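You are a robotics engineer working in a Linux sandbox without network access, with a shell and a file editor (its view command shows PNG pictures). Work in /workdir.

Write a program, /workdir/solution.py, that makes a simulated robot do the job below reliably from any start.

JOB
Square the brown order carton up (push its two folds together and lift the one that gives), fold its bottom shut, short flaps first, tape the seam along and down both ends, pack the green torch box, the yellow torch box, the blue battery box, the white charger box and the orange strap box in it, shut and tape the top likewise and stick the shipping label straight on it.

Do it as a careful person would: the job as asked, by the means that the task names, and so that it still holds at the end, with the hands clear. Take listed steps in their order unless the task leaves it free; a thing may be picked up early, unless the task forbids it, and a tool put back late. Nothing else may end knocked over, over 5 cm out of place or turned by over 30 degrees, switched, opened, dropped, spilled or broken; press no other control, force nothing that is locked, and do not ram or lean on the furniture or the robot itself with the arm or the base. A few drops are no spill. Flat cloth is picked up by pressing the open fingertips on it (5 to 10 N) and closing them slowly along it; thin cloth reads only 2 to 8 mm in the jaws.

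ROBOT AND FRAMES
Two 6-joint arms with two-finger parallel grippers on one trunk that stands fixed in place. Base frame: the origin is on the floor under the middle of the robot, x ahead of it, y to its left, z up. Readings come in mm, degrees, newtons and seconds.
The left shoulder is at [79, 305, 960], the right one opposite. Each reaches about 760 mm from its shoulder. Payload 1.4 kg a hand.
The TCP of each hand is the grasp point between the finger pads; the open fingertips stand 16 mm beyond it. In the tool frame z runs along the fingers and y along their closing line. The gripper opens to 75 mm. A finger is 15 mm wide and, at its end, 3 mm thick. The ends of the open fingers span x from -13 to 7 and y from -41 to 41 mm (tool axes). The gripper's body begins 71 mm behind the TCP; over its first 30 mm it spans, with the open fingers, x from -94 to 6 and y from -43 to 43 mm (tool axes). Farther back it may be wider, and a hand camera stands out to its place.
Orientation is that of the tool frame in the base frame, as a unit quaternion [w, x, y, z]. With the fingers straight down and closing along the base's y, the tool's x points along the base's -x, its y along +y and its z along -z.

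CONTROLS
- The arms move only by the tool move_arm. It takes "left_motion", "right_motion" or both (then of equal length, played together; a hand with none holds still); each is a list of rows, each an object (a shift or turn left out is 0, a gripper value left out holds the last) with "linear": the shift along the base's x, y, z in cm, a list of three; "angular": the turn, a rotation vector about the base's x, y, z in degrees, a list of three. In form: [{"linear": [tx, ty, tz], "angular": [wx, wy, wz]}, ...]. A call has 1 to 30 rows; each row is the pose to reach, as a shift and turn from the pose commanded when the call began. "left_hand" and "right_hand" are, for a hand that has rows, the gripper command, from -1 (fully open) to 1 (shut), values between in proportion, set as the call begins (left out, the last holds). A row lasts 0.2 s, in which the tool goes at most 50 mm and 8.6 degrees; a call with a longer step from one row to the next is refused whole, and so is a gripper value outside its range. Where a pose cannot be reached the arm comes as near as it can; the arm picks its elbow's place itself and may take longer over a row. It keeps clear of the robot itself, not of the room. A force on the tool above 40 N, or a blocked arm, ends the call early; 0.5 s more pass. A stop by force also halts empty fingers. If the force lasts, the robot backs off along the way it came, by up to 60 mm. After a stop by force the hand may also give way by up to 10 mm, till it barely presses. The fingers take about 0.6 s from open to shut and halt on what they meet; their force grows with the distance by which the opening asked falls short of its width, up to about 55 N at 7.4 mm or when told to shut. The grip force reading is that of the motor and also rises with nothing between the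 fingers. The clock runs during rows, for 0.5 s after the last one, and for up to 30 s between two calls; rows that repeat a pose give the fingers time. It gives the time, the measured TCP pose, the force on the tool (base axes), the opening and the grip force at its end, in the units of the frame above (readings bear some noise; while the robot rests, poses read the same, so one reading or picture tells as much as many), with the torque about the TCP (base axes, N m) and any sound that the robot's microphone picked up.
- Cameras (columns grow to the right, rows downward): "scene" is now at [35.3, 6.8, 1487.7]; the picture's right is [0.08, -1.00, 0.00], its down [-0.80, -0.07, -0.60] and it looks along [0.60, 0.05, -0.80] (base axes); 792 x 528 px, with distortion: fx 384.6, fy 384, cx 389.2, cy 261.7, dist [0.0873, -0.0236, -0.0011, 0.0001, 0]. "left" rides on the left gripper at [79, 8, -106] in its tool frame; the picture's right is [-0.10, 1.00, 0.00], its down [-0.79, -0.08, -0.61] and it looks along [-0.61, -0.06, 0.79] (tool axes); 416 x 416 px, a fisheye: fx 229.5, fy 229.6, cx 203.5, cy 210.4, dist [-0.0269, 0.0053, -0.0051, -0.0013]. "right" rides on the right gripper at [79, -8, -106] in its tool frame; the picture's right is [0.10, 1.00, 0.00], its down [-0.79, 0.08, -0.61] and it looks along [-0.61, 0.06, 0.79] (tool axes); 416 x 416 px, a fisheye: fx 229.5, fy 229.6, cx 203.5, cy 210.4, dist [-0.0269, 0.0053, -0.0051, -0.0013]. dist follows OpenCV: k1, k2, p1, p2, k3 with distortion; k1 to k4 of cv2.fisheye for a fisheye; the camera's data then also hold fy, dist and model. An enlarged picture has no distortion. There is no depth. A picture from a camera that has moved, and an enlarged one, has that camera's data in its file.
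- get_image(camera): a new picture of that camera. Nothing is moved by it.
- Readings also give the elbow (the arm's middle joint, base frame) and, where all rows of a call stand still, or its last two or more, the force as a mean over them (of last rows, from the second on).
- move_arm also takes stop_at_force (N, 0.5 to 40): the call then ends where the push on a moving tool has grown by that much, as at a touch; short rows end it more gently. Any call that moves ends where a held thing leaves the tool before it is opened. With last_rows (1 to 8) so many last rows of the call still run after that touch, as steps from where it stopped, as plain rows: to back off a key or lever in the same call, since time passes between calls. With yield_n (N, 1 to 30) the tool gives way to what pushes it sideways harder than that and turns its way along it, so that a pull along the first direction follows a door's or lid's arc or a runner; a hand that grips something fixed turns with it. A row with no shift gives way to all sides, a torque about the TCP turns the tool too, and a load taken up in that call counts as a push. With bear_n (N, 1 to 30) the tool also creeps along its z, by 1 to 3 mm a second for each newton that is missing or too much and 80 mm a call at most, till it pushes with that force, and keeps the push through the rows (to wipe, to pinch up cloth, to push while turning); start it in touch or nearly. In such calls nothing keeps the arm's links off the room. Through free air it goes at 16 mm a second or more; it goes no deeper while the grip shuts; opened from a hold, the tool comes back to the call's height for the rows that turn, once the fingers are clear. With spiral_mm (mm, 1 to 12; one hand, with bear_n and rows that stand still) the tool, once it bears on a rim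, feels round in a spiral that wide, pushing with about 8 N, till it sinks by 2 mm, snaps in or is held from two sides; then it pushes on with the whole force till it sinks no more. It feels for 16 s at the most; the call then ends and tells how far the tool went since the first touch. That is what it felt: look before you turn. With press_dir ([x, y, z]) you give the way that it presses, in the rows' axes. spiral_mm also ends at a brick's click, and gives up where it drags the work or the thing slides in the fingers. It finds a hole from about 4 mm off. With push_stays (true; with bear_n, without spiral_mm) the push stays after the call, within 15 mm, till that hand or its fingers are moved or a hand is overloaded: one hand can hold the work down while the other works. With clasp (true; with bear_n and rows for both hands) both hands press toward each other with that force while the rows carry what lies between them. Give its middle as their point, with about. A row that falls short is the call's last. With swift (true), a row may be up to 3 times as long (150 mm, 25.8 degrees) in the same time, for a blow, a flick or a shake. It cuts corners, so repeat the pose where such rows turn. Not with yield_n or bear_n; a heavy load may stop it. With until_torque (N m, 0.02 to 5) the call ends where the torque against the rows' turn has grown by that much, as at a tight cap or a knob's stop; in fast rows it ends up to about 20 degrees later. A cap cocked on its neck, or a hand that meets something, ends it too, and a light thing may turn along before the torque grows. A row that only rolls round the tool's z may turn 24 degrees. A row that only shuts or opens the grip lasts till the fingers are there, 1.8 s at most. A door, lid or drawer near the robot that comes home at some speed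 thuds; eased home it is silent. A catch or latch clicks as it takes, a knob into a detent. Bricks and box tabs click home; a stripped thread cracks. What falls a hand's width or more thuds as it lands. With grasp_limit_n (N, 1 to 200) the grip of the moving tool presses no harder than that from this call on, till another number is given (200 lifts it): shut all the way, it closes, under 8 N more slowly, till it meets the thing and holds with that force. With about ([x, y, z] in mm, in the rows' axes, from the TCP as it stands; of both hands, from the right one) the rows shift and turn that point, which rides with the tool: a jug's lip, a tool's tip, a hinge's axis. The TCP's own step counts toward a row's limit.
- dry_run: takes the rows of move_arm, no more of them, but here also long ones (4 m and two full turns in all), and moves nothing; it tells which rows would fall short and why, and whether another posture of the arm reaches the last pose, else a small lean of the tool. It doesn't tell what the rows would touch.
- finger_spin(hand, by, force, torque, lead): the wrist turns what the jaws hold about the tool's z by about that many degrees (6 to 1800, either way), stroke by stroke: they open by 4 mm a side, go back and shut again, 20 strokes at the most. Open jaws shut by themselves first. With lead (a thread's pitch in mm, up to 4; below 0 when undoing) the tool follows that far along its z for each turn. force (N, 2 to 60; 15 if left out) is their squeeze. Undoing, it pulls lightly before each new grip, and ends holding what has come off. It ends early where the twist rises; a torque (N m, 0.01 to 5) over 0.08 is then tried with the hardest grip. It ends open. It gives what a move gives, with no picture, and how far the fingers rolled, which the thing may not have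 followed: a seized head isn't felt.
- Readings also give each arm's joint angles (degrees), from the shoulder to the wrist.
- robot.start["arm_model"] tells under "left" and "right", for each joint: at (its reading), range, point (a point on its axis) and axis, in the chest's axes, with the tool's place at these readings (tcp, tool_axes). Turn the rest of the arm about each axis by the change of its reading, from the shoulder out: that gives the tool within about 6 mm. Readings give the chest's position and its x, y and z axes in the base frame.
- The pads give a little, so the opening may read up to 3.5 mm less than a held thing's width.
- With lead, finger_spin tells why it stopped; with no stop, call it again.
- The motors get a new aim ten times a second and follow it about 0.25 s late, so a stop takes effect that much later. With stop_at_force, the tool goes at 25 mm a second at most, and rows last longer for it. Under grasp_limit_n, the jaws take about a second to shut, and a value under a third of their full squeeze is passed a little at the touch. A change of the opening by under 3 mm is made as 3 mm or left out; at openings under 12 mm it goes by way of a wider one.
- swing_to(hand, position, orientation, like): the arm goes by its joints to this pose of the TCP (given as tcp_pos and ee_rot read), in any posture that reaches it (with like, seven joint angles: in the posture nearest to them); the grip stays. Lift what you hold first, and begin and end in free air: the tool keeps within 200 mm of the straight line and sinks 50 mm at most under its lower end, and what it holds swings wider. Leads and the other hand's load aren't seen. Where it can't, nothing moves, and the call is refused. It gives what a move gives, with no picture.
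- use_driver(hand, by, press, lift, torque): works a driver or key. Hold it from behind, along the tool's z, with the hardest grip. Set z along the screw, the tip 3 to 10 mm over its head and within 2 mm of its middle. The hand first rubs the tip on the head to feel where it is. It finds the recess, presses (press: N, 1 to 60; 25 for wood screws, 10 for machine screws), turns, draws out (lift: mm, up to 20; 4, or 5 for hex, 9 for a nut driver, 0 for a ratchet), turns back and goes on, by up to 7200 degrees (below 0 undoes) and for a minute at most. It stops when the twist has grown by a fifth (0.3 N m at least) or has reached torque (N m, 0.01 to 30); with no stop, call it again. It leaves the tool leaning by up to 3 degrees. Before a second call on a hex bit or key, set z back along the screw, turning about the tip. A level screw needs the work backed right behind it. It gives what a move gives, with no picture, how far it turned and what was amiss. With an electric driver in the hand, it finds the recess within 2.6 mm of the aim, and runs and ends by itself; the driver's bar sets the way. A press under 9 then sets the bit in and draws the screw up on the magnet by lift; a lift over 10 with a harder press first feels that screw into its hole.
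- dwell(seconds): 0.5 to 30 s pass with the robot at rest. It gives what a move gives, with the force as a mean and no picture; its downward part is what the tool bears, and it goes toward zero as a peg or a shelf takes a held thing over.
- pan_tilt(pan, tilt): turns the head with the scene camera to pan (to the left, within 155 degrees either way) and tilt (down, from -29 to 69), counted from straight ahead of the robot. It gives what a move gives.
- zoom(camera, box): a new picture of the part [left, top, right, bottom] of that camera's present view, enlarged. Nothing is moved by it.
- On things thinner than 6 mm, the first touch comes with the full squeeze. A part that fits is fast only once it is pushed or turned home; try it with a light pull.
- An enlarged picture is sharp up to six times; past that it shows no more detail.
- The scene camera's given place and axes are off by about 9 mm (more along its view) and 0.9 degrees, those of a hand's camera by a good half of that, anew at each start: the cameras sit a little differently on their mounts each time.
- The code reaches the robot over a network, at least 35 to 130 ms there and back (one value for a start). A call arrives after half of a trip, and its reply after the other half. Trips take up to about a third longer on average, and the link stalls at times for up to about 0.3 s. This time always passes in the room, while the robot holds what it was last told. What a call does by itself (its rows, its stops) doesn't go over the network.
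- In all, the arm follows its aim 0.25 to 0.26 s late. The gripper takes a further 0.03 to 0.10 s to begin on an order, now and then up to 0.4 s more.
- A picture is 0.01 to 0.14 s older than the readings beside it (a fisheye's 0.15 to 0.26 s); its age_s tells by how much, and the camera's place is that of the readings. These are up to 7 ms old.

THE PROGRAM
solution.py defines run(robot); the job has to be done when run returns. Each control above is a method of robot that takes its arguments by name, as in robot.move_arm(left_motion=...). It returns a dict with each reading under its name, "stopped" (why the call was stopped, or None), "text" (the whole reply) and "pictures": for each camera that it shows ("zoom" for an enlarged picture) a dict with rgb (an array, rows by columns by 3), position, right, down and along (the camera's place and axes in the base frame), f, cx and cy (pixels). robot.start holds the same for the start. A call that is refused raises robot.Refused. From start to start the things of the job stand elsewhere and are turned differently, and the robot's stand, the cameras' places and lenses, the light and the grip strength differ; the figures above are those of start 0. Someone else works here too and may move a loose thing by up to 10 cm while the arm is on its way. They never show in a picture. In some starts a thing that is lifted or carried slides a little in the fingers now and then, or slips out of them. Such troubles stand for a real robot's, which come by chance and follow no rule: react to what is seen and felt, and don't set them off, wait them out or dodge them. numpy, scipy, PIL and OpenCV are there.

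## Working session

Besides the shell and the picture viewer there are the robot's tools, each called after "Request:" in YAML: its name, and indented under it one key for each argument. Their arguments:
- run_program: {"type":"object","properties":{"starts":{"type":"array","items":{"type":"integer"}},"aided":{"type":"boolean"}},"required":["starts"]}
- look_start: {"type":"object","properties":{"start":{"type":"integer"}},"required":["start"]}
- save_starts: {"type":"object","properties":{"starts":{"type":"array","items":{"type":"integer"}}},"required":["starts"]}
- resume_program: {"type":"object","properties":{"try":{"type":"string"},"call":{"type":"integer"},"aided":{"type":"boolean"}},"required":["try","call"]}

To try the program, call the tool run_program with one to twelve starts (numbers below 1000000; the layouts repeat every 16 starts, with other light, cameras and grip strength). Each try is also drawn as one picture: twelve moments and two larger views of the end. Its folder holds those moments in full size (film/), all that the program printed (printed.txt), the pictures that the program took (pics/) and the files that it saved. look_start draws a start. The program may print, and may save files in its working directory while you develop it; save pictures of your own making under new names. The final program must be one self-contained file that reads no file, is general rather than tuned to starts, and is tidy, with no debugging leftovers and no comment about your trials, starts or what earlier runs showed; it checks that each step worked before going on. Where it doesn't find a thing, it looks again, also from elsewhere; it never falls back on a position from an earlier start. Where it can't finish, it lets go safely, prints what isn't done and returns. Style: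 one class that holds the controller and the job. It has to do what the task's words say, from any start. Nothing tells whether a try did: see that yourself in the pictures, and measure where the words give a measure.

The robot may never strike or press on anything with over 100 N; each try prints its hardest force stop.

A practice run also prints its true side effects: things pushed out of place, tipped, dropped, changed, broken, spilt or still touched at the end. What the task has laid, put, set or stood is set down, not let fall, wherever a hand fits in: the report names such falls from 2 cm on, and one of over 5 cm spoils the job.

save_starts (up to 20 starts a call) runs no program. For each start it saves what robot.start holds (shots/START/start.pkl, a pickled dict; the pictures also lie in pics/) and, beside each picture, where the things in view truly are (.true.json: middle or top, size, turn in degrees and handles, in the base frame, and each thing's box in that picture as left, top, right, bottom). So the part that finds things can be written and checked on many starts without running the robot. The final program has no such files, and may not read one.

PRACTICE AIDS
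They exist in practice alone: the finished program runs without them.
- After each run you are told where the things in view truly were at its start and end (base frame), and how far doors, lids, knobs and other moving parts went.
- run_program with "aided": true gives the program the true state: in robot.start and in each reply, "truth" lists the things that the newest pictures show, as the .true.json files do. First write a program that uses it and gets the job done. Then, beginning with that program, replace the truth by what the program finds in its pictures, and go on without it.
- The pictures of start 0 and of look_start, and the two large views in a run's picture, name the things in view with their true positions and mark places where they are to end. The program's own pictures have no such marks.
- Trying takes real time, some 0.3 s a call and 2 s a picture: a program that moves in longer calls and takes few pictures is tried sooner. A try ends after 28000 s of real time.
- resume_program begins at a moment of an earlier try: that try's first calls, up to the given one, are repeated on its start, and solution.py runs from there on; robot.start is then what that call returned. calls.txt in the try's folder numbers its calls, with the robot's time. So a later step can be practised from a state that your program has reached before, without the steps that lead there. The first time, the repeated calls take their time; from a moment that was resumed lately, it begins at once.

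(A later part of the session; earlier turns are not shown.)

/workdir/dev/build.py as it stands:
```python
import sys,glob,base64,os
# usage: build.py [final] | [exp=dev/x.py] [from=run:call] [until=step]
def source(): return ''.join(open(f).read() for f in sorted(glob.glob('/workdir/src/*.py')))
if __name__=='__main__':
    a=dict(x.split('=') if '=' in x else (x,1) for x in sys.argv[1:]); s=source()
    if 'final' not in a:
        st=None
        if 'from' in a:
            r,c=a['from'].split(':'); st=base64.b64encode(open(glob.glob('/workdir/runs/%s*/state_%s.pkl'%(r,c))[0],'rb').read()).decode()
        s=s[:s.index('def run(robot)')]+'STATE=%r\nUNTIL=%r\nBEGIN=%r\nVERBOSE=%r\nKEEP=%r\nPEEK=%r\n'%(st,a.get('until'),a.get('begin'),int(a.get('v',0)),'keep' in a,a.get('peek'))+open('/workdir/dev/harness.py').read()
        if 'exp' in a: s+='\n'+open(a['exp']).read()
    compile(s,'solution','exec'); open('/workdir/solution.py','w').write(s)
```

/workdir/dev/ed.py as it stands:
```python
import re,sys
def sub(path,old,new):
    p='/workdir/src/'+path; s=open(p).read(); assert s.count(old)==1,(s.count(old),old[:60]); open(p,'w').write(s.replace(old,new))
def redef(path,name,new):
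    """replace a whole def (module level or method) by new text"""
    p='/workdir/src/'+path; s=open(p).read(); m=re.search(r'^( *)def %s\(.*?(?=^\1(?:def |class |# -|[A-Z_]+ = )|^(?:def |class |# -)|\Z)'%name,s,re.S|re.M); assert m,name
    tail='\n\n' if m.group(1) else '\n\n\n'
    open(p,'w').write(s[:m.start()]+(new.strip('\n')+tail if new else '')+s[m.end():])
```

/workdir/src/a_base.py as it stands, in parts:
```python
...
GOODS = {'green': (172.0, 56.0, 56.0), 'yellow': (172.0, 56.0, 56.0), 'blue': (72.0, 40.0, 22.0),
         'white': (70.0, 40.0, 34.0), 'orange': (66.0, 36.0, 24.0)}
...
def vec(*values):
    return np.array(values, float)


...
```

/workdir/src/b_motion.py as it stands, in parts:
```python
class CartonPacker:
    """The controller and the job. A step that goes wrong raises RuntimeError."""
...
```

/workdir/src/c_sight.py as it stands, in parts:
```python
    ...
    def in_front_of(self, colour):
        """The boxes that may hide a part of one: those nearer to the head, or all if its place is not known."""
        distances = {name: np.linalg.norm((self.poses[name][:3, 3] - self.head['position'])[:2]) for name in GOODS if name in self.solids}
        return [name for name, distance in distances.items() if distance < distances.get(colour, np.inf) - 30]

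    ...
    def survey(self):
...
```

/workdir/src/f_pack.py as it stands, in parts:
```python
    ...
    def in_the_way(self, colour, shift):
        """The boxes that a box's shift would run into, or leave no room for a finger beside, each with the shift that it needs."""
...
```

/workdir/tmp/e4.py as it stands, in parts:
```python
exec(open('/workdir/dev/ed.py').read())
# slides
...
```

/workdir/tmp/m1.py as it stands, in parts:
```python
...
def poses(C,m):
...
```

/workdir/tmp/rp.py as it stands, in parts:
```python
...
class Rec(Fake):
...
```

```bash
cd /workdir; diff bak/src_171/d_flaps.py src/d_flaps.py; diff bak/src_171/f_pack.py src/f_pack.py; diff bak/src_171/c_sight.py src/c_sight.py; cat tmp/t4.py
```

```text
87c87
<             shifts = ((-96, -165, 0), (0, -110, 22), (0, 0, 24), (0, 0, 6))
---
>             shifts = ((-96, -170, 8), (-55, -170, 34), (0, -125, 38), (0, 0, 30), (0, 0, 6))
89c89,93
<             self.go(right=[shifted(self.tool('right'), 8 * Z), *behind], step=25)
---
>             self.go(right=[shifted(self.tool('right'), 8 * Z), *behind], step=25, rest=2)
>             if np.linalg.norm(self.lag('right')[:2]) > 28:
>                 self.go(right=self.tool('right'), step=15)
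>                 self.see_carton()
>                 continue
130c134
<             twist = 0.0
---
>             twist, tolerance = 0.0, (0.9, 3.0)[self.attempt % 2]  # twisting can overshoot, so every other attempt does with less
134c138
<                 if not 0.9 < abs(askew) < 9:
---
>                 if not tolerance < abs(askew) < 9:
44,45c44,45
<     def make_way(self, colour, shift):
<         """Slide on ahead the boxes that a box's shift would run into, or leave no room for a finger beside."""
---
>     def in_the_way(self, colour, shift):
>         """The boxes that a box's shift would run into, or leave no room for a finger beside, each with the shift that it needs."""
54c54
<                     self.slide_box(other, (1 - shares[tight.argmax()]) * shift)
---
>                     yield other, (1 - shares[tight.argmax()]) * shift
58c58,59
<         self.make_way(colour, shift)
---
>         for other, needed in self.in_the_way(colour, shift):
>             self.slide_box(other, needed)
81c82,84
<         self.set_box(colour, shifted(B, -distance * back))
---
>         moved = [(colour, -distance * back), *self.in_the_way(colour, -distance * back)]
>         for name, by in moved:
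>             self.set_box(name, shifted(self.poses[name], by))
83c86,87
<         self.see_box(colour)
---
>         for name, _ in moved:
>             self.see_box(name)
116c120
<         for attempt in range(10):
---
>         for attempt in range(8):
203a208
>         """A box is brought in over the carton's left end, where the head sees all that is below it."""
204a210,211
>         if self.load['left'] is not None:
>             self.travel(left=shifted(way[0], 250 * self.floor()[:3, 0]), step=30)
209,213c209,210
<     def box_scoring(self, colour, glaring=False):
<         """Scores a view for a box, leaving out other things and the boxes that may be in front of it. A glaring top looks white."""
<         def distance(name):
<             return np.linalg.norm((self.poses[name][:3, 3] - self.head['position'])[:2]) if name in self.poses else np.inf
< 
---
>     def box_scoring(self, colour, hiding, glaring=False):
>         """Scores a view for a box, leaving out other things and the given boxes. A glaring top looks white."""
222,223d218
<         lost = colour not in self.solids
<         hiding = [name for name in GOODS if name != colour and (glaring or lost or distance(name) < distance(colour) - 30)]
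226c221,227
<     def see_box(self, colour, glaring=False):
---
>     def in_front_of(self, colour):
>         """The boxes that may hide a part of one: those nearer to the head, or all if its place is not known."""
>         distances = {name: np.linalg.norm((self.poses[name][:3, 3] - self.head['position'])[:2]) for name in GOODS if name in self.solids}
>         return [name for name, distance in distances.items() if distance < distances.get(colour, np.inf) - 30]
> 
>     def see_box(self, colour):
>         """A box that is not found behind the others may have been pushed in front of them, or its top may glare."""
228,238c229,239
<         others = [self.poses[name][:3, 3] for name in GOODS if name in self.solids]
<         try:
<             place, view = self.locate(colour + ' box', self.box_scoring(colour, glaring), self.box_model(colour), BOARD_TOP + height / 2,
<                                       length / 2 + 50, range(0, 360, 20), self.known_place(colour), good=0.45,
<                                       around=np.mean(others, 0) if others else None)
<         except RuntimeError:
<             if glaring:
<                 raise
<             return self.see_box(colour, glaring=True)
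<         self.set_box(colour, self.resting(colour, *place))
<         return view
---
>         middles = [self.poses[name][:3, 3] for name in GOODS if name in self.solids]
>         others = [name for name in GOODS if name != colour]
>         for scoring in (self.box_scoring(colour, self.in_front_of(colour)), self.box_scoring(colour, others, glaring=True),
>                         self.box_scoring(colour, ())):
>             with contextlib.suppress(RuntimeError):
>                 place, view = self.locate(colour + ' box', scoring, self.box_model(colour), BOARD_TOP + height / 2,
>                                           length / 2 + 50, range(0, 360, 20), self.known_place(colour), good=0.45,
>                                           around=np.mean(middles, 0) if middles else None)
>                 self.set_box(colour, self.resting(colour, *place))
>                 return view
>         raise RuntimeError(f'the {colour} box is not to be seen')
260c261,262
<         fits = [agreement(view, [score * now['unhidden'] for score in self.box_scoring(colour)(view)], layers) for view in (before, now)]
---
>         scoring = self.box_scoring(colour, self.in_front_of(colour))
>         fits = [agreement(view, [score * now['unhidden'] for score in scoring(view)], layers) for view in (before, now)]
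exec(open('/workdir/tmp/pl.py').read().split("if __name__")[0])
c=st(2008)
for lower in (OPEN,SHUT):
  for y in (0,40,75):
    c.lower=lower; c.set_carton(vec(438,y,1+.07*y) if lower==OPEN else vec(447,y,3+.15*y)); rim=c.rim()
    for shifts in (((-96, -165, 0), (0, -110, 22), (0, 0, 24)),((-96, -170, 8), (-55, -170, 34), (0, -125, 38), (0, 0, 30))):
        P=np.array([shifted(c.on_far_flap(rim, -20), rim[:3, :3] @ s) for s in shifts]); print(solve('right',P)[1].round(0),c.room('right',P,c.obstacles('carton'),0).round(0),end=' | ')
    print()
c.lower=SHUT
for place in ((375,46,7),(380,75,0),(440,0,2),(385,-6,2),(373,83,-5)):
    c.set_carton(vec(*place))
    for side in (-1,1):
        size=GOODS['green']; hold = box_grip(size, 0, 0, -7 * (side < 0)); T=c.roomiest([c.floor() @ pose((x, 35 * side, size[2] / 2)) @ hold for x in range(-25, 26, 5)])
        T2=c.roomiest([c.floor()@pose((23*side,0,40)) @ pose(R=rot(Y, lean) @ frame(-Z, X)) for lean in range(-12, 13, 2)])
        for T in (T,T2):
            w=c.entry(T)[0]; print(place,side,w[:3,3].round(),[(d,round(float(solve('left',shifted(w,d*c.floor()[:3,0]))[1]))) for d in (0,100,180,250)],[(x,round(float(solve('left',shifted(w,250*c.floor()[:3,0]+x*X))[1]))) for x in (30,60)])
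```

```bash
cd /workdir; cat > tmp/e5.py <<'E'
exec(open('/workdir/dev/ed.py').read())
sub('d_flaps.py',"((-96, -170, 8), (-55, -170, 34), (0, -125, 38), (0, 0, 30), (0, 0, 6))","((-96, -170, 8), (-55, -170, 32), (-3, -120, 32), (0, 0, 27), (0, 0, 6))")
E
python3 tmp/e5.py; python3 dev/build.py final; python3 tmp/lint.py; python3 -c "import solution"; grep -n "^import\|^from" solution.py; cp solution.py bak/final_172.py; cp -r src bak/src_172; sed -n 40,92p src/f_pack.py; sed -n 110,225p src/f_pack.py; cat tmp/rp.py | head -60
```

```text
unused def __init__
2356 lines; longest 155
6:import contextlib
7:import functools
8:import itertools
9:import re
11:import cv2
12:import numpy as np
13:from scipy.optimize import least_squares, minimize
14:from scipy.spatial.transform import Rotation
            if gap > -6 and self.plan_grip(colour, moved[colour], offset, beside):
                return name, shift
        return colour, (reach + (12 if reach and colour in TORCHES else 30)) * inward

    def in_the_way(self, colour, shift):
        """The boxes that a box's shift would run into, or leave no room for a finger beside, each with the shift that it needs."""
        B, distance = self.poses[colour], np.linalg.norm(shift)
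        shares = np.linspace(0, 1, int(distance / 4) + 2)
        swept = placed(shifted(B, shares[:, None] * shift), box_beads(GOODS[colour]))
        for other in GOODS:
            if other in self.solids and (self.poses[other] - B)[:3, 3] @ shift > 25 * distance:
                gaps = gap_to_solids(swept, self.solids[other], floor=0)
                tight = gaps < min(gaps[0] - 1, (22 if other in TORCHES else 14) if other in self.neighbours(colour) else 0)
                if tight[:-2].any():
                    yield other, (1 - shares[tight.argmax()]) * shift

    def slide_box(self, colour, shift):
        """Hook the shut fingers behind a box and draw it along. Where they cannot get behind it, they draw it a little by its top."""
        for other, needed in self.in_the_way(colour, shift):
            self.slide_box(other, needed)
        self.see_box(colour)
        B, size, back = self.poses[colour], np.array(GOODS[colour]), -unit(shift)
        edge = np.min(size[:2] / 2 / (np.abs(back @ B[:3, :2]) + 1e-6))
        obstacles, options = self.obstacles(colour, 'order board'), []
        for beyond, slant, side in itertools.product((9, 5, 0, -5, -14), range(20, 72, 4), (1, -1)):
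            tip = B[:3, 3] + (edge + beyond) * back + (size[2] / 2 - max(0, beyond) / 2) * Z
            T = at_tip(tip, frame(back * np.tan(np.radians(slant)) - Z, side * np.cross(Z, back)))
            room = self.room('left', np.array([T, shifted(T, 30 * Z), shifted(T, shift / 3)]), obstacles, 0).min()
            options.append((1.5 * min(room, 6) + beyond - 0.1 * slant - 99 * (room < -3), beyond, T, tip))
        merit, beyond, T, tip = max(options, key=lambda option: option[0])
        if merit < -50:
            raise RuntimeError(f'the {colour} box is out of reach')
        distance, press = (np.linalg.norm(shift), -2.2 * Z) if beyond >= 5 else (min(np.linalg.norm(shift), 35), -3.5 * Z)
        self.travel(left=shifted(T, 30 * Z), grip={'left': 0})
        self.go(left=[T, loaded('left', T, (press, tip))], step=10, rest=2)
        start, pull = self.tool('left'), 0.0
        for _ in range(3):
            lacking = distance + 3 + (self.tool('left') - start)[:3, 3] @ back
            if lacking > 3:
                pull += min(lacking, 25) if pull else lacking
                self.go(left=loaded('left', shifted(T, -pull * back), (press - 2 * back, tip - pull * back)), step=8, rest=2)
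        self.go(left=[shifted(T, (5 - distance) * back + height * Z) for height in (0, 50)], step=20)
        moved = [(colour, -distance * back), *self.in_the_way(colour, -distance * back)]
        for name, by in moved:
            self.set_box(name, shifted(self.poses[name], by))
        self.park('left')
        for name, _ in moved:
            self.see_box(name)

    def close_on(self, colour, T):
        """Bring the open jaws down round a box and shut them. The height of a small box's grip is felt from what it lies on."""
        size, up = GOODS[colour], -T[:3, 2]
        if colour in TORCHES:
                self.solids.pop(colour, None)
                self.go(left=shifted(T, 25 * Z) @ pose(-45 * Z), step=15)
                return True
        self.grip('left', opening)
        self.go(left=T @ pose(-55 * Z))
        return False

    def take_box(self, colour, offset):
        """Returns the tool's lean along the box."""
        misses, aimed_at = 0, pose()
        for attempt in range(8):
            for other in self.neighbours(colour) if attempt else ():
                self.see_box(other)
            view = self.see_box(colour)
            B = self.poses[colour]
            plan = self.plan_grip(colour, B, offset, self.obstacles(colour, 'order board', *(SMALL_GOODS if colour in TORCHES else ())))
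            if plan is None:
                self.slide_box(*self.clearing_move(colour, offset))
                continue
            T, lean, opening = plan
            T = shifted(T, (0, 9, -9)[misses % 3] * B[:3, 1])
            self.travel(left=T @ pose(-55 * Z), grip={'left': opening})
            seen_there_again, aimed_at = rows_between(aimed_at, B, 4, 4) < 1, B
            if seen_there_again or not self.box_has_moved(colour, view):
                if self.lift_box(colour, T, offset, lean):
                    return lean
                misses += 1
            self.park('left')
        raise RuntimeError(f'the {colour} box could not be taken')

    def rake(self, top):
        """Draw a torch box in the carton, its top given in the floor's frame, away from what it lies against.

        One finger feels for a gap behind the box. Where there is none, it drags the box by the edge of its top.
        """
        def finger(beyond, height):
            y = np.clip(top[1] + back * (width / 2 + beyond), -WIDTH / 2, WIDTH / 2)
            return floor @ at_tip(vec(np.clip(top[0], -15, 15), y, height), rot(X, 0.13 * y) @ frame(-Z, X), y=-39 * back)

        floor, width = self.floor(), GOODS['green'][1]
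        distance = 24 * len(self.packed) - top[1]
        back = -np.sign(distance)
        self.enter(finger(-12, top[2]), grip={'left': FULL_OPENING})
        height = top[2] + self.descend('left', finger(-12, top[2]), 30 * Z, beyond=12)
        for beyond in (4, 0, 8, -4, 12, -8):
            self.go(left=shifted(self.tool('left'), 15 * Z), step=15, rest=0)
            if self.descend('left', finger(beyond, height - 22), 42 * Z) < 13:
                break
        self.go(left=shifted(self.aim['left'], floor[:3, :3] @ (-0.5 * top[0], distance - 12 * back, 0)), step=6, rest=2)
        self.go(left=shifted(self.tool('left'), 45 * Z), step=15, rest=0)

    def fish_out(self, colour):
        """Take up a torch box that has fallen into the carton. Where it does not show, it lies behind the near wall."""
        misses = 0
        for _ in range(7):
            B, floor, (_, width, height) = self.box_inside(colour), self.floor(), GOODS[colour]
            beside = (WIDTH - CARD - width) / 2
            obstacles = self.solids['carton'] + [solid(floor, (0, -beside, height / 2), (LENGTH, width, height))] * len(self.packed)
            plan = None if B is None else self.plan_grip(colour, B, 0, obstacles)
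            if plan is None:
                self.rake(vec(0, beside, height) if B is None else apply(inverse(floor) @ B, height / 2 * Z))
            else:
                T, lean, opening = plan
                T = shifted(T, (0, 8, -8)[misses % 3] * B[:3, 1])
                self.enter(T, grip={'left': opening})
                if self.lift_box(colour, T, 0, lean):
                    self.go(left=self.entry(T)[::-1], step=20)
                    return lean
                misses += 1
            self.leave()
        raise RuntimeError(f'the {colour} box cannot be found or taken up again')

    def lies_outside(self, colour):
        """Whether a box is still on the table, or has fallen back on it."""
        if colour not in self.solids and (colour in SMALL_GOODS or self.box_inside(colour) is None):
            with contextlib.suppress(RuntimeError):
                self.see_box(colour)
        return colour in self.solids

    def put_box_back(self):
        T = self.box_taken_at
        self.travel(left=shifted(T, 25 * Z) @ pose(-45 * Z), step=28)
        self.go(left=[shifted(T, 15 * Z), T], step=10, rest=3)
        self.load['left'] = None
        self.grip('left', min(self.width('left') + 16, FULL_OPENING))
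        self.go(left=T @ pose(-55 * Z))

    def floor(self):
        """Frame in the middle of the upright carton's floor, with x along the carton and y toward the robot."""
        return level(*self.place, TABLE + 2 * CARD + 0.5) @ pose(R=rot(Z, 90))

    def entry(self, T):
        """The way down between the flaps, in the middle of the carton, toward the tool's pose T."""
        floor = self.floor()
        middle = shifted(T, -0.7 * floor[:3, 1] * (floor[:3, 1] @ (T - floor)[:3, 3]) - T[2, 3] * Z)
        return [within_reach('left', shifted(middle, height * Z), -floor[:3, 0]) for height in (1000, 960, 920, 885)]

    def enter(self, T, grip=None):
        """A box is brought in over the carton's left end, where the head sees all that is below it."""
        way = self.entry(T)
        if self.load['left'] is not None:
            self.travel(left=shifted(way[0], 250 * self.floor()[:3, 0]), step=30)
        self.travel(left=way[0], grip=grip, step=30)
        self.go(left=way[1:], step=20, rest=0)

    def leave(self):
        self.go(left=self.entry(self.aim['left'])[::-1], step=25)
        self.park('left')

    def roomiest(self, poses):
        """Of the left tool's poses in the carton, the one that keeps the hand and wrist farthest from the flaps."""
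        beads = self.beads('left', solve('left', np.array(poses))[0], 45)[:, UPPER_BEADS:]
        high = np.flatnonzero(beads[0, :, 2] > TABLE + DEPTH)
        return poses[gap_to_solids(beads[:, high], self.carton_at()).argmax()]

    def set_in(self, T, beyond, gap):
exec(open('/workdir/dev/off.py').read())
class Rec(Fake):
    def __init__(s,d):
        Fake.__init__(s); s.d='/workdir/runs/'+d; s.q=[]
        s.files={int(os.path.basename(f).split('_')[0]):f for f in glob.glob(s.d+'/pics/*.png') if not os.path.basename(f).startswith('000')}
    def pic(s,n):
        f=s.files[n]; j=json.load(open(f[:-3]+'json')); v={k:np.array(x) if isinstance(x,list) else x for k,x in j.items()}
        v['rgb']=cv2.imread(f)[...,::-1].copy(); return v
    def get_image(s,**k): return dict(s.reply(),pictures={'scene':s.pic(s.q.pop(0))})
    def zoom(s,**k): return dict(s.reply(),pictures={'zoom':s.pic(s.q.pop(0))})
def packer(d):
    r=Rec(d); c=CartonPacker(r); S=sorted(n for n,f in r.files.items() if 'scene' in f)
    c.mount=mounting_error([r.pic(n) for n in S[:6]]); r.q=[S[6]]; c.see_card(); r.S=S
    return r,c
_loc=CartonPacker.locate
def lenient(c): c.locate=lambda *a,**k:_loc(c,*a,**dict(k,good=-9))
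```

```bash
cd /workdir; cat > tmp/t5.py <<'E'
exec(open('/workdir/tmp/rp.py').read())
d=[os.path.basename(p) for p in glob.glob('/workdir/runs/171*2020*')][0]
r=Rec(d); c=CartonPacker(r); r.q=sorted(r.files); c.survey()
print({k:v[:3,3].round() for k,v in c.poses.items() if k in GOODS})
print(list(c.in_the_way('yellow',vec(60,0,0))), list(c.in_the_way('yellow',vec(0,-60,0))), c.in_front_of('white'))
E
timeout 100 python3 tmp/t5.py 2>&1 | tail -5
```

```text
{'green': array([758., 443., 776.]), 'yellow': array([677., 406., 776.]), 'blue': array([582., 421., 759.]), 'white': array([625., 326., 765.]), 'orange': array([539., 344., 760.])}
[('green', array([52.5,  0. ,  0. ]))] [] ['orange']
```

Request:
run_program:
  starts: [2022,2023,2025,2027,2028,2029,2030,2031,2032,2033,2036,2040]
  aided: false

```text
start 2022: the program ran to its end; ended at 1279 s after 625 calls; force stops 0; side effects: none; picture: runs/172_start2022/film.png
truly, at the start (base frame, mm): brown order carton middle [403.0, 85.0, 742.0], turned -77.0 degrees; green torch box middle [328.0, 423.0, 776.0], turned 72.0 degrees; brown order carton inside top [362.0, 75.0, 833.0], turned -77.0 degrees; yellow torch box middle [413.0, 395.0, 776.0], turned 72.0 degrees; blue battery box middle [474.0, 321.0, 759.0], turned 72.0 degrees; white charger box middle [506.0, 420.0, 765.0], turned 72.0 degrees; orange strap box middle [556.0, 349.0, 760.0], turned 72.0 degrees; shipping label middle [517.0, -468.0, 823.0], turned -93.0 degrees; brown order carton back bottom flap middle [352.0, -112.0, 752.0], turned to 0.0 degrees (shut 90.0, open 0.0); brown order carton front bottom flap middle [312.0, 63.0, 742.0], turned to 0.0 degrees (shut 90.0, open 0.0); brown order carton left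 bottom flap middle [307.0, 99.0, 749.0], turned to 0.0 degrees (shut 90.0, open 0.0); brown order carton back wall middle [444.0, -90.0, 752.0], turned to 178.0 degrees (shut 90.0, open 0.0); brown order carton left wall middle [395.0, 119.0, 749.0], turned to 2.0 degrees (shut 90.0, open 0.0); brown order carton back top flap middle [535.0, -69.0, 752.0], turned to 0.0 degrees (shut 90.0, open 0.0); brown order carton front top flap middle [494.0, 106.0, 742.0], turned to 0.0 degrees (shut 90.0, open 0.0); brown order carton left top flap middle [483.0, 139.0, 749.0], turned to 0.0 degrees (shut 90.0, open 0.0)
truly, at the end (base frame, mm): brown order carton middle [530.0, 2.0, 790.0], turned -87.0 degrees; green torch box middle [500.0, -5.0, 775.0], turned -87.0 degrees; brown order carton inside top [438.0, -3.0, 748.0], turned -87.0 degrees; yellow torch box middle [376.0, -8.0, 775.0], turned -87.0 degrees; blue battery box middle [439.0, -48.0, 758.0], turned 94.0 degrees; white charger box middle [450.0, 29.0, 764.0], turned -87.0 degrees; orange strap box middle [441.0, -44.0, 781.0], turned 94.0 degrees; shipping label middle [400.0, -5.0, 840.0], turned 2.0 degrees
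truly, parts that move: brown order carton back bottom flap turns from 90 (shut) to 0 (open) degrees: 0 at the start, -14.1 to 90.3 on the way, 90 at the end; brown order carton front bottom flap turns from 90 (shut) to 0 (open) degrees: 0 at the start, -13.4 to 90.3 on the way, 90 at the end; brown order carton left bottom flap turns from 90 (shut) to 0 (open) degrees: 0 at the start, 0 to 106.7 on the way, 89.7 at the end; brown order carton back wall turns from 90 (shut) to 0 (open) degrees: 178 at the start, 45 to 178 on the way, 91.4 at the end; brown order carton left wall turns from 90 (shut) to 0 (open) degrees: 2 at the start, 2 to 135 on the way, 88.6 at the end; brown order carton back top flap turns from 90 (shut) to 0 (open) degrees: 0 at the start, -12 to 90.3 on the way, 90.1 at the end; brown order carton front top flap turns from 90 (shut) to 0 (open) degrees: 0 at the start, -14.9 to 90.3 on the way, 90.3 at the end; brown order carton left top flap turns from 90 (shut) to 0 (open) degrees: 0 at the start, 0 to 106.5 on the way, 90 at the end
Trouble in trying to pack the blue box: stopped in row 8 (left hand): the held thing left the tool; the commanded pose is now the measured one
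The carton is packed, taped and labelled.

start 2023: the program ran to its end; ended at 1289 s after 644 calls; force stops 0; side effects: none; picture: runs/172_start2023/film.png
truly, at the start (base frame, mm): brown order carton middle [436.0, 132.0, 742.0], turned -81.0 degrees; green torch box middle [537.0, 411.0, 776.0], turned 97.0 degrees; brown order carton inside top [394.0, 126.0, 833.0], turned -81.0 degrees; yellow torch box middle [626.0, 421.0, 776.0], turned 97.0 degrees; blue battery box middle [712.0, 379.0, 759.0], turned 97.0 degrees; white charger box middle [699.0, 483.0, 765.0], turned 97.0 degrees; orange strap box middle [775.0, 439.0, 760.0], turned 97.0 degrees; shipping label middle [559.0, -421.0, 823.0], turned -95.0 degrees; brown order carton back bottom flap middle [372.0, -60.0, 752.0], turned to 0.0 degrees (shut 90.0, open 0.0); brown order carton front bottom flap middle [343.0, 118.0, 742.0], turned to 0.0 degrees (shut 90.0, open 0.0); brown order carton left bottom flap middle [342.0, 153.0, 749.0], turned to 0.0 degrees (shut 90.0, open 0.0); brown order carton back wall middle [464.0, -45.0, 752.0], turned to 178.0 degrees (shut 90.0, open 0.0); brown order carton left wall middle [431.0, 167.0, 749.0], turned to 2.0 degrees (shut 90.0, open 0.0); brown order carton back top flap middle [557.0, -31.0, 752.0], turned to 0.0 degrees (shut 90.0, open 0.0); brown order carton left top flap middle [519.0, 181.0, 749.0], turned to 0.0 degrees (shut 90.0, open 0.0); brown order carton front top flap middle [529.0, 147.0, 742.0], turned to 0.0 degrees (shut 90.0, open 0.0)
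truly, at the end (base frame, mm): brown order carton middle [540.0, 10.0, 790.0], turned -88.0 degrees; green torch box middle [511.0, -3.0, 775.0], turned 92.0 degrees; brown order carton inside top [449.0, 7.0, 748.0], turned -88.0 degrees; yellow torch box middle [387.0, -8.0, 775.0], turned 92.0 degrees; blue battery box middle [451.0, -46.0, 758.0], turned 93.0 degrees; white charger box middle [444.0, 38.0, 764.0], turned 93.0 degrees; orange strap box middle [450.0, -46.0, 781.0], turned 93.0 degrees; shipping label middle [411.0, 9.0, 840.0], turned 1.0 degrees
truly, parts that move: brown order carton back bottom flap turns from 90 (shut) to 0 (open) degrees: 0 at the start, -15.5 to 90.3 on the way, 90 at the end; brown order carton front bottom flap turns from 90 (shut) to 0 (open) degrees: 0 at the start, -13.2 to 90.3 on the way, 90 at the end; brown order carton left bottom flap turns from 90 (shut) to 0 (open) degrees: 0 at the start, 0 to 103.5 on the way, 89.7 at the end; brown order carton back wall turns from 90 (shut) to 0 (open) degrees: 178 at the start, 45 to 178 on the way, 89.6 at the end; brown order carton left wall turns from 90 (shut) to 0 (open) degrees: 2 at the start, 2 to 135 on the way, 90.4 at the end; brown order carton back top flap turns from 90 (shut) to 0 (open) degrees: 0 at the start, -13.4 to 90.3 on the way, 90 at the end; brown order carton left top flap turns from 90 (shut) to 0 (open) degrees: 0 at the start, 0 to 100.6 on the way, 90 at the end; brown order carton front top flap turns from 90 (shut) to 0 (open) degrees: 0 at the start, -14.8 to 90.3 on the way, 90.3 at the end
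The carton is packed, taped and labelled.

start 2025: the program ran to its end; ended at 1213 s after 595 calls; force stops 0; side effects: none; picture: runs/172_start2025/film.png
truly, at the start (base frame, mm): brown order carton middle [399.0, 126.0, 742.0], turned -87.0 degrees; green torch box middle [551.0, 374.0, 776.0], turned -129.0 degrees; brown order carton inside top [357.0, 124.0, 833.0], turned -87.0 degrees; yellow torch box middle [480.0, 430.0, 776.0], turned -129.0 degrees; blue battery box middle [450.0, 521.0, 759.0], turned -129.0 degrees; white charger box middle [385.0, 439.0, 765.0], turned -129.0 degrees; orange strap box middle [363.0, 524.0, 760.0], turned -129.0 degrees; shipping label middle [488.0, -412.0, 823.0], turned -83.0 degrees; brown order carton back bottom flap middle [314.0, -58.0, 752.0], turned to 0.0 degrees (shut 90.0, open 0.0); brown order carton front bottom flap middle [305.0, 122.0, 742.0], turned to 0.0 degrees (shut 90.0, open 0.0); brown order carton left bottom flap middle [308.0, 157.0, 749.0], turned to 0.0 degrees (shut 90.0, open 0.0); brown order carton back wall middle [407.0, -54.0, 752.0], turned to 178.0 degrees (shut 90.0, open 0.0); order board middle [457.0, 449.0, 744.0], turned -129.0 degrees; brown order carton left wall middle [397.0, 161.0, 749.0], turned to 2.0 degrees (shut 90.0, open 0.0); brown order carton back top flap middle [501.0, -49.0, 752.0], turned to 0.0 degrees (shut 90.0, open 0.0); brown order carton front top flap middle [493.0, 130.0, 742.0], turned to 0.0 degrees (shut 90.0, open 0.0)
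truly, at the end (base frame, mm): brown order carton middle [538.0, 8.0, 790.0], turned -87.0 degrees; green torch box middle [509.0, -5.0, 775.0], turned 93.0 degrees; brown order carton inside top [446.0, 4.0, 748.0], turned -87.0 degrees; yellow torch box middle [385.0, -6.0, 775.0], turned 93.0 degrees; blue battery box middle [450.0, -52.0, 758.0], turned 92.0 degrees; white charger box middle [449.0, 35.0, 764.0], turned 91.0 degrees; orange strap box middle [450.0, -54.0, 781.0], turned 93.0 degrees; shipping label middle [407.0, 1.0, 840.0], turned 2.0 degrees
truly, parts that move: brown order carton back bottom flap turns from 90 (shut) to 0 (open) degrees: 0 at the start, -15.9 to 90.3 on the way, 90 at the end; brown order carton front bottom flap turns from 90 (shut) to 0 (open) degrees: 0 at the start, -12.5 to 90.3 on the way, 90 at the end; brown order carton left bottom flap turns from 90 (shut) to 0 (open) degrees: 0 at the start, 0 to 103.2 on the way, 89.7 at the end; brown order carton back wall turns from 90 (shut) to 0 (open) degrees: 178 at the start, 45 to 178 on the way, 91.3 at the end; brown order carton left wall turns from 90 (shut) to 0 (open) degrees: 2 at the start, 2 to 135 on the way, 88.7 at the end; brown order carton back top flap turns from 90 (shut) to 0 (open) degrees: 0 at the start, -13.4 to 90.3 on the way, 90.3 at the end; brown order carton front top flap turns from 90 (shut) to 0 (open) degrees: 0 at the start, -13.8 to 90.3 on the way, 89.8 at the end; brown order carton left top flap turns from 90 (shut) to 0 (open) degrees: 0 at the start, 0 to 100 on the way, 90 at the end
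The carton is packed, taped and labelled.

start 2027: the program ran to its end; ended at 1342 s after 638 calls; force stops 0; side effects: none; picture: runs/172_start2027/film.png
truly, at the start (base frame, mm): green torch box middle [569.0, 613.0, 776.0], turned 5.0 degrees; brown order carton inside top [474.0, 174.0, 833.0], turned -91.0 degrees; yellow torch box middle [576.0, 523.0, 776.0], turned 5.0 degrees; blue battery box middle [531.0, 439.0, 759.0], turned 5.0 degrees; white charger box middle [635.0, 448.0, 765.0], turned 5.0 degrees; orange strap box middle [589.0, 373.0, 760.0], turned 5.0 degrees; shipping label middle [563.0, -381.0, 823.0], turned -96.0 degrees; brown order carton back bottom flap middle [419.0, -5.0, 752.0], turned to 0.0 degrees (shut 90.0, open 0.0); brown order carton right bottom flap middle [423.0, -40.0, 745.0], turned to -0.0 degrees (shut 90.0, open 0.0); brown order carton front bottom flap middle [423.0, 175.0, 742.0], turned to 0.0 degrees (shut 90.0, open 0.0); brown order carton back wall middle [513.0, -6.0, 752.0], turned to 178.0 degrees (shut 90.0, open 0.0); brown order carton left bottom flap middle [427.0, 210.0, 749.0], turned to 0.0 degrees (shut 90.0, open 0.0); brown order carton left wall middle [517.0, 209.0, 749.0], turned to 2.0 degrees (shut 90.0, open 0.0); brown order carton back top flap middle [607.0, -8.0, 752.0], turned to 0.0 degrees (shut 90.0, open 0.0); red tape gun middle [512.0, -220.0, 777.0], turned -6.0 degrees; brown order carton left top flap middle [607.0, 207.0, 749.0], turned to 0.0 degrees (shut 90.0, open 0.0)
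truly, at the end (base frame, mm): brown order carton middle [541.0, 10.0, 790.0], turned -92.0 degrees; green torch box middle [510.0, -11.0, 775.0], turned -92.0 degrees; brown order carton inside top [449.0, 13.0, 748.0], turned -92.0 degrees; yellow torch box middle [386.0, -11.0, 775.0], turned -92.0 degrees; blue battery box middle [446.0, -32.0, 758.0], turned -92.0 degrees; white charger box middle [452.0, 61.0, 764.0], turned -95.0 degrees; orange strap box middle [448.0, -34.0, 781.0], turned -90.0 degrees; shipping label middle [411.0, 16.0, 840.0], turned -3.0 degrees
truly, parts that move: brown order carton back bottom flap turns from 90 (shut) to 0 (open) degrees: 0 at the start, -16.4 to 90.3 on the way, 90 at the end; brown order carton right bottom flap turns from 90 (shut) to 0 (open) degrees: -0 at the start, -0 to 107.8 on the way, 89.7 at the end; brown order carton front bottom flap turns from 90 (shut) to 0 (open) degrees: 0 at the start, -13.7 to 90.3 on the way, 90 at the end; brown order carton back wall turns from 90 (shut) to 0 (open) degrees: 178 at the start, 45 to 178 on the way, 91.1 at the end; brown order carton left bottom flap turns from 90 (shut) to 0 (open) degrees: 0 at the start, 0 to 105 on the way, 89.7 at the end; brown order carton left wall turns from 90 (shut) to 0 (open) degrees: 2 at the start, 2 to 135 on the way, 88.9 at the end; brown order carton back top flap turns from 90 (shut) to 0 (open) degrees: 0 at the start, -13.6 to 90.3 on the way, 90 at the end; brown order carton left top flap turns from 90 (shut) to 0 (open) degrees: 0 at the start, 0 to 97.9 on the way, 90 at the end
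Trouble in trying to tape the bottom: the tape gun is not where the hand should hold it
The carton is packed, taped and labelled.

start 2028: the program ran to its end; ended at 1200 s after 655 calls; force stops 0; side effects: none; picture: runs/172_start2028/film.png
truly, at the start (base frame, mm): green torch box middle [554.0, 423.0, 776.0], turned -79.0 degrees; brown order carton inside top [371.0, 85.0, 833.0], turned -101.0 degrees; yellow torch box middle [466.0, 405.0, 776.0], turned -79.0 degrees; blue battery box middle [377.0, 440.0, 759.0], turned -79.0 degrees; white charger box middle [397.0, 338.0, 765.0], turned -79.0 degrees; orange strap box middle [319.0, 376.0, 760.0], turned -79.0 degrees; shipping label middle [529.0, -464.0, 823.0], turned -92.0 degrees; red tape gun middle [468.0, -307.0, 777.0], turned -2.0 degrees; packing tools board middle [467.0, -392.0, 744.0], turned -92.0 degrees; label feeder middle [555.0, -465.0, 785.0], turned -92.0 degrees; brown order carton right wall middle [372.0, -134.0, 745.0], turned to 2.0 degrees (shut 90.0, open 0.0); brown order carton right bottom flap middle [284.0, -117.0, 745.0], turned to -0.0 degrees (shut 90.0, open 0.0); brown order carton back wall middle [379.0, -100.0, 752.0], turned to 178.0 degrees (shut 90.0, open 0.0); brown order carton back bottom flap middle [286.0, -82.0, 752.0], turned to 0.0 degrees (shut 90.0, open 0.0); order board middle [436.0, 399.0, 744.0], turned -79.0 degrees; brown order carton back top flap middle [471.0, -118.0, 752.0], turned to 0.0 degrees (shut 90.0, open 0.0)
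truly, at the end (base frame, mm): brown order carton middle [477.0, 5.0, 925.0], turned -89.0 degrees; green torch box middle [554.0, 423.0, 776.0], turned -79.0 degrees; brown order carton inside top [519.0, 6.0, 834.0], turned -89.0 degrees; yellow torch box middle [466.0, 405.0, 776.0], turned -79.0 degrees; blue battery box middle [377.0, 440.0, 759.0], turned -79.0 degrees; white charger box middle [397.0, 338.0, 765.0], turned -79.0 degrees; orange strap box middle [319.0, 376.0, 760.0], turned -79.0 degrees; shipping label middle [529.0, -464.0, 823.0], turned -92.0 degrees; red tape gun middle [380.0, -446.0, 777.0], turned -103.0 degrees
truly, parts that move: brown order carton right wall turns from 90 (shut) to 0 (open) degrees: 2 at the start, 2 to 135 on the way, 87.9 at the end; brown order carton right bottom flap turns from 90 (shut) to 0 (open) degrees: -0 at the start, -0 to 118.4 on the way, 79.4 at the end; brown order carton back wall turns from 90 (shut) to 0 (open) degrees: 178 at the start, 45 to 178 on the way, 92.1 at the end; brown order carton back bottom flap turns from 90 (shut) to 0 (open) degrees: 0 at the start, -15.4 to 16 on the way, 3.5 at the end; brown order carton back top flap turns from 90 (shut) to 0 (open) degrees: 0 at the start, 0 to 12.3 on the way, 0.7 at the end; brown order carton front top flap turns from 90 (shut) to 0 (open) degrees: 0 at the start, -1.4 to 13.1 on the way, 1.6 at the end; brown order carton left wall turns from 90 (shut) to 0 (open) degrees: 2 at the start, 2 to 135 on the way, 87.9 at the end; brown order carton left top flap turns from 90 (shut) to 0 (open) degrees: 0 at the start, 0 to 1.7 on the way, 0.7 at the end
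Trouble in trying to fold the bottom shut: a long flap does not go down
Trouble in trying to fold the bottom shut: the left arm does not reach that far
Trouble in trying to fold the bottom shut: the left arm does not reach that far
Trouble in trying to fold the bottom shut: a long flap does not go down
Trouble in trying to tape the bottom: the tape does not stick
Trouble in trying to tape the bottom: the tape does not stick
Trouble in trying to tape the bottom: the tape does not stick
Trouble in trying to tape the bottom: the tape does not stick
Trouble in trying to tape the bottom: the tape does not stick
Trouble in trying to tape the bottom: the tape does not stick
Not done: tape the bottom; turn it upright; pack the green box; pack the yellow box; pack the blue box; pack the white box; pack the orange box; fold the top shut; tape the top; put the tape gun back; lay the label on the carton; rub the label down; have the label straight

start 2029: the program ran to its end; ended at 1253 s after 639 calls; force stops 0; side effects: none; picture: runs/172_start2029/film.png
truly, at the start (base frame, mm): green torch box middle [682.0, 429.0, 776.0], turned -109.0 degrees; brown order carton inside top [452.0, 130.0, 833.0], turned -95.0 degrees; yellow torch box middle [597.0, 459.0, 776.0], turned -109.0 degrees; blue battery box middle [539.0, 534.0, 759.0], turned -109.0 degrees; white charger box middle [505.0, 436.0, 765.0], turned -109.0 degrees; orange strap box middle [456.0, 508.0, 760.0], turned -109.0 degrees; shipping label middle [628.0, -420.0, 823.0], turned -91.0 degrees; brown order carton back bottom flap middle [386.0, -45.0, 752.0], turned to 0.0 degrees (shut 90.0, open 0.0); brown order carton right bottom flap middle [387.0, -80.0, 745.0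], turned to -0.0 degrees (shut 90.0, open 0.0); brown order carton front bottom flap middle [401.0, 134.0, 742.0], turned to 0.0 degrees (shut 90.0, open 0.0); brown order carton back wall middle [480.0, -52.0, 752.0], turned to 178.0 degrees (shut 90.0, open 0.0); brown order carton left bottom flap middle [407.0, 169.0, 749.0], turned to 0.0 degrees (shut 90.0, open 0.0); brown order carton left wall middle [497.0, 162.0, 749.0], turned to 2.0 degrees (shut 90.0, open 0.0); brown order carton back top flap middle [573.0, -60.0, 752.0], turned to 0.0 degrees (shut 90.0, open 0.0); brown order carton front top flap middle [588.0, 119.0, 742.0], turned to 0.0 degrees (shut 90.0, open 0.0); brown order carton left top flap middle [587.0, 155.0, 749.0], turned to 0.0 degrees (shut 90.0, open 0.0)
truly, at the end (base frame, mm): brown order carton middle [526.0, 3.0, 790.0], turned -87.0 degrees; green torch box middle [494.0, 19.0, 775.0], turned -86.0 degrees; brown order carton inside top [434.0, -2.0, 748.0], turned -87.0 degrees; yellow torch box middle [373.0, -8.0, 775.0], turned 93.0 degrees; blue battery box middle [438.0, -53.0, 758.0], turned 93.0 degrees; white charger box middle [433.0, 38.0, 764.0], turned 93.0 degrees; orange strap box middle [439.0, -55.0, 781.0], turned 94.0 degrees; shipping label middle [394.0, -5.0, 840.0], turned 2.0 degrees
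truly, parts that move: brown order carton back bottom flap turns from 90 (shut) to 0 (open) degrees: 0 at the start, -15 to 90.3 on the way, 90 at the end; brown order carton right bottom flap turns from 90 (shut) to 0 (open) degrees: -0 at the start, -0 to 119.7 on the way, 89.7 at the end; brown order carton front bottom flap turns from 90 (shut) to 0 (open) degrees: 0 at the start, -10 to 90.3 on the way, 90 at the end; brown order carton back wall turns from 90 (shut) to 0 (open) degrees: 178 at the start, 46.9 to 178 on the way, 88.8 at the end; brown order carton left bottom flap turns from 90 (shut) to 0 (open) degrees: 0 at the start, 0 to 100.3 on the way, 89.7 at the end; brown order carton left wall turns from 90 (shut) to 0 (open) degrees: 2 at the start, 2 to 133.1 on the way, 91.2 at the end; brown order carton back top flap turns from 90 (shut) to 0 (open) degrees: 0 at the start, -10.3 to 90.3 on the way, 90.3 at the end; brown order carton front top flap turns from 90 (shut) to 0 (open) degrees: 0 at the start, -13.9 to 90.3 on the way, 89.8 at the end
The carton is packed, taped and labelled.

start 2030: the program ran to its end; ended at 1329 s after 630 calls; force stops 1, the hardest at 40 N; side effects: none; picture: runs/172_start2030/film.png
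truly, at the start (base frame, mm): brown order carton middle [380.0, 104.0, 742.0], turned -89.0 degrees; green torch box middle [580.0, 355.0, 776.0], turned -90.0 degrees; brown order carton inside top [337.0, 103.0, 834.0], turned -89.0 degrees; yellow torch box middle [490.0, 355.0, 776.0], turned -90.0 degrees; blue battery box middle [410.0, 408.0, 759.0], turned -90.0 degrees; white charger box middle [409.0, 304.0, 765.0], turned -90.0 degrees; orange strap box middle [340.0, 357.0, 760.0], turned -90.0 degrees; shipping label middle [549.0, -468.0, 823.0], turned -81.0 degrees; brown order carton back bottom flap middle [287.0, -77.0, 752.0], turned to 0.1 degrees (shut 90.0, open 0.0); brown order carton back wall middle [381.0, -76.0, 752.0], turned to 178.0 degrees (shut 90.0, open 0.0); brown order carton front bottom flap middle [286.0, 103.0, 742.0], turned to -0.0 degrees (shut 90.0, open 0.0); brown order carton left bottom flap middle [289.0, 138.0, 749.0], turned to 0.1 degrees (shut 90.0, open 0.0); brown order carton left wall middle [379.0, 139.0, 749.0], turned to 2.0 degrees (shut 90.0, open 0.0); brown order carton back top flap middle [475.0, -75.0, 752.0], turned to 0.1 degrees (shut 90.0, open 0.0); brown order carton front top flap middle [473.0, 104.0, 742.0], turned to -0.0 degrees (shut 90.0, open 0.0); brown order carton left top flap middle [469.0, 139.0, 749.0], turned to 0.1 degrees (shut 90.0, open 0.0)
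truly, at the end (base frame, mm): brown order carton middle [539.0, 6.0, 790.0], turned -85.0 degrees; green torch box middle [510.0, 2.0, 775.0], turned -85.0 degrees; brown order carton inside top [448.0, -2.0, 748.0], turned -85.0 degrees; yellow torch box middle [387.0, -17.0, 775.0], turned 95.0 degrees; blue battery box middle [452.0, -53.0, 758.0], turned 94.0 degrees; white charger box middle [445.0, 39.0, 764.0], turned 95.0 degrees; orange strap box middle [451.0, -53.0, 781.0], turned 95.0 degrees; shipping label middle [406.0, -5.0, 840.0], turned 5.0 degrees
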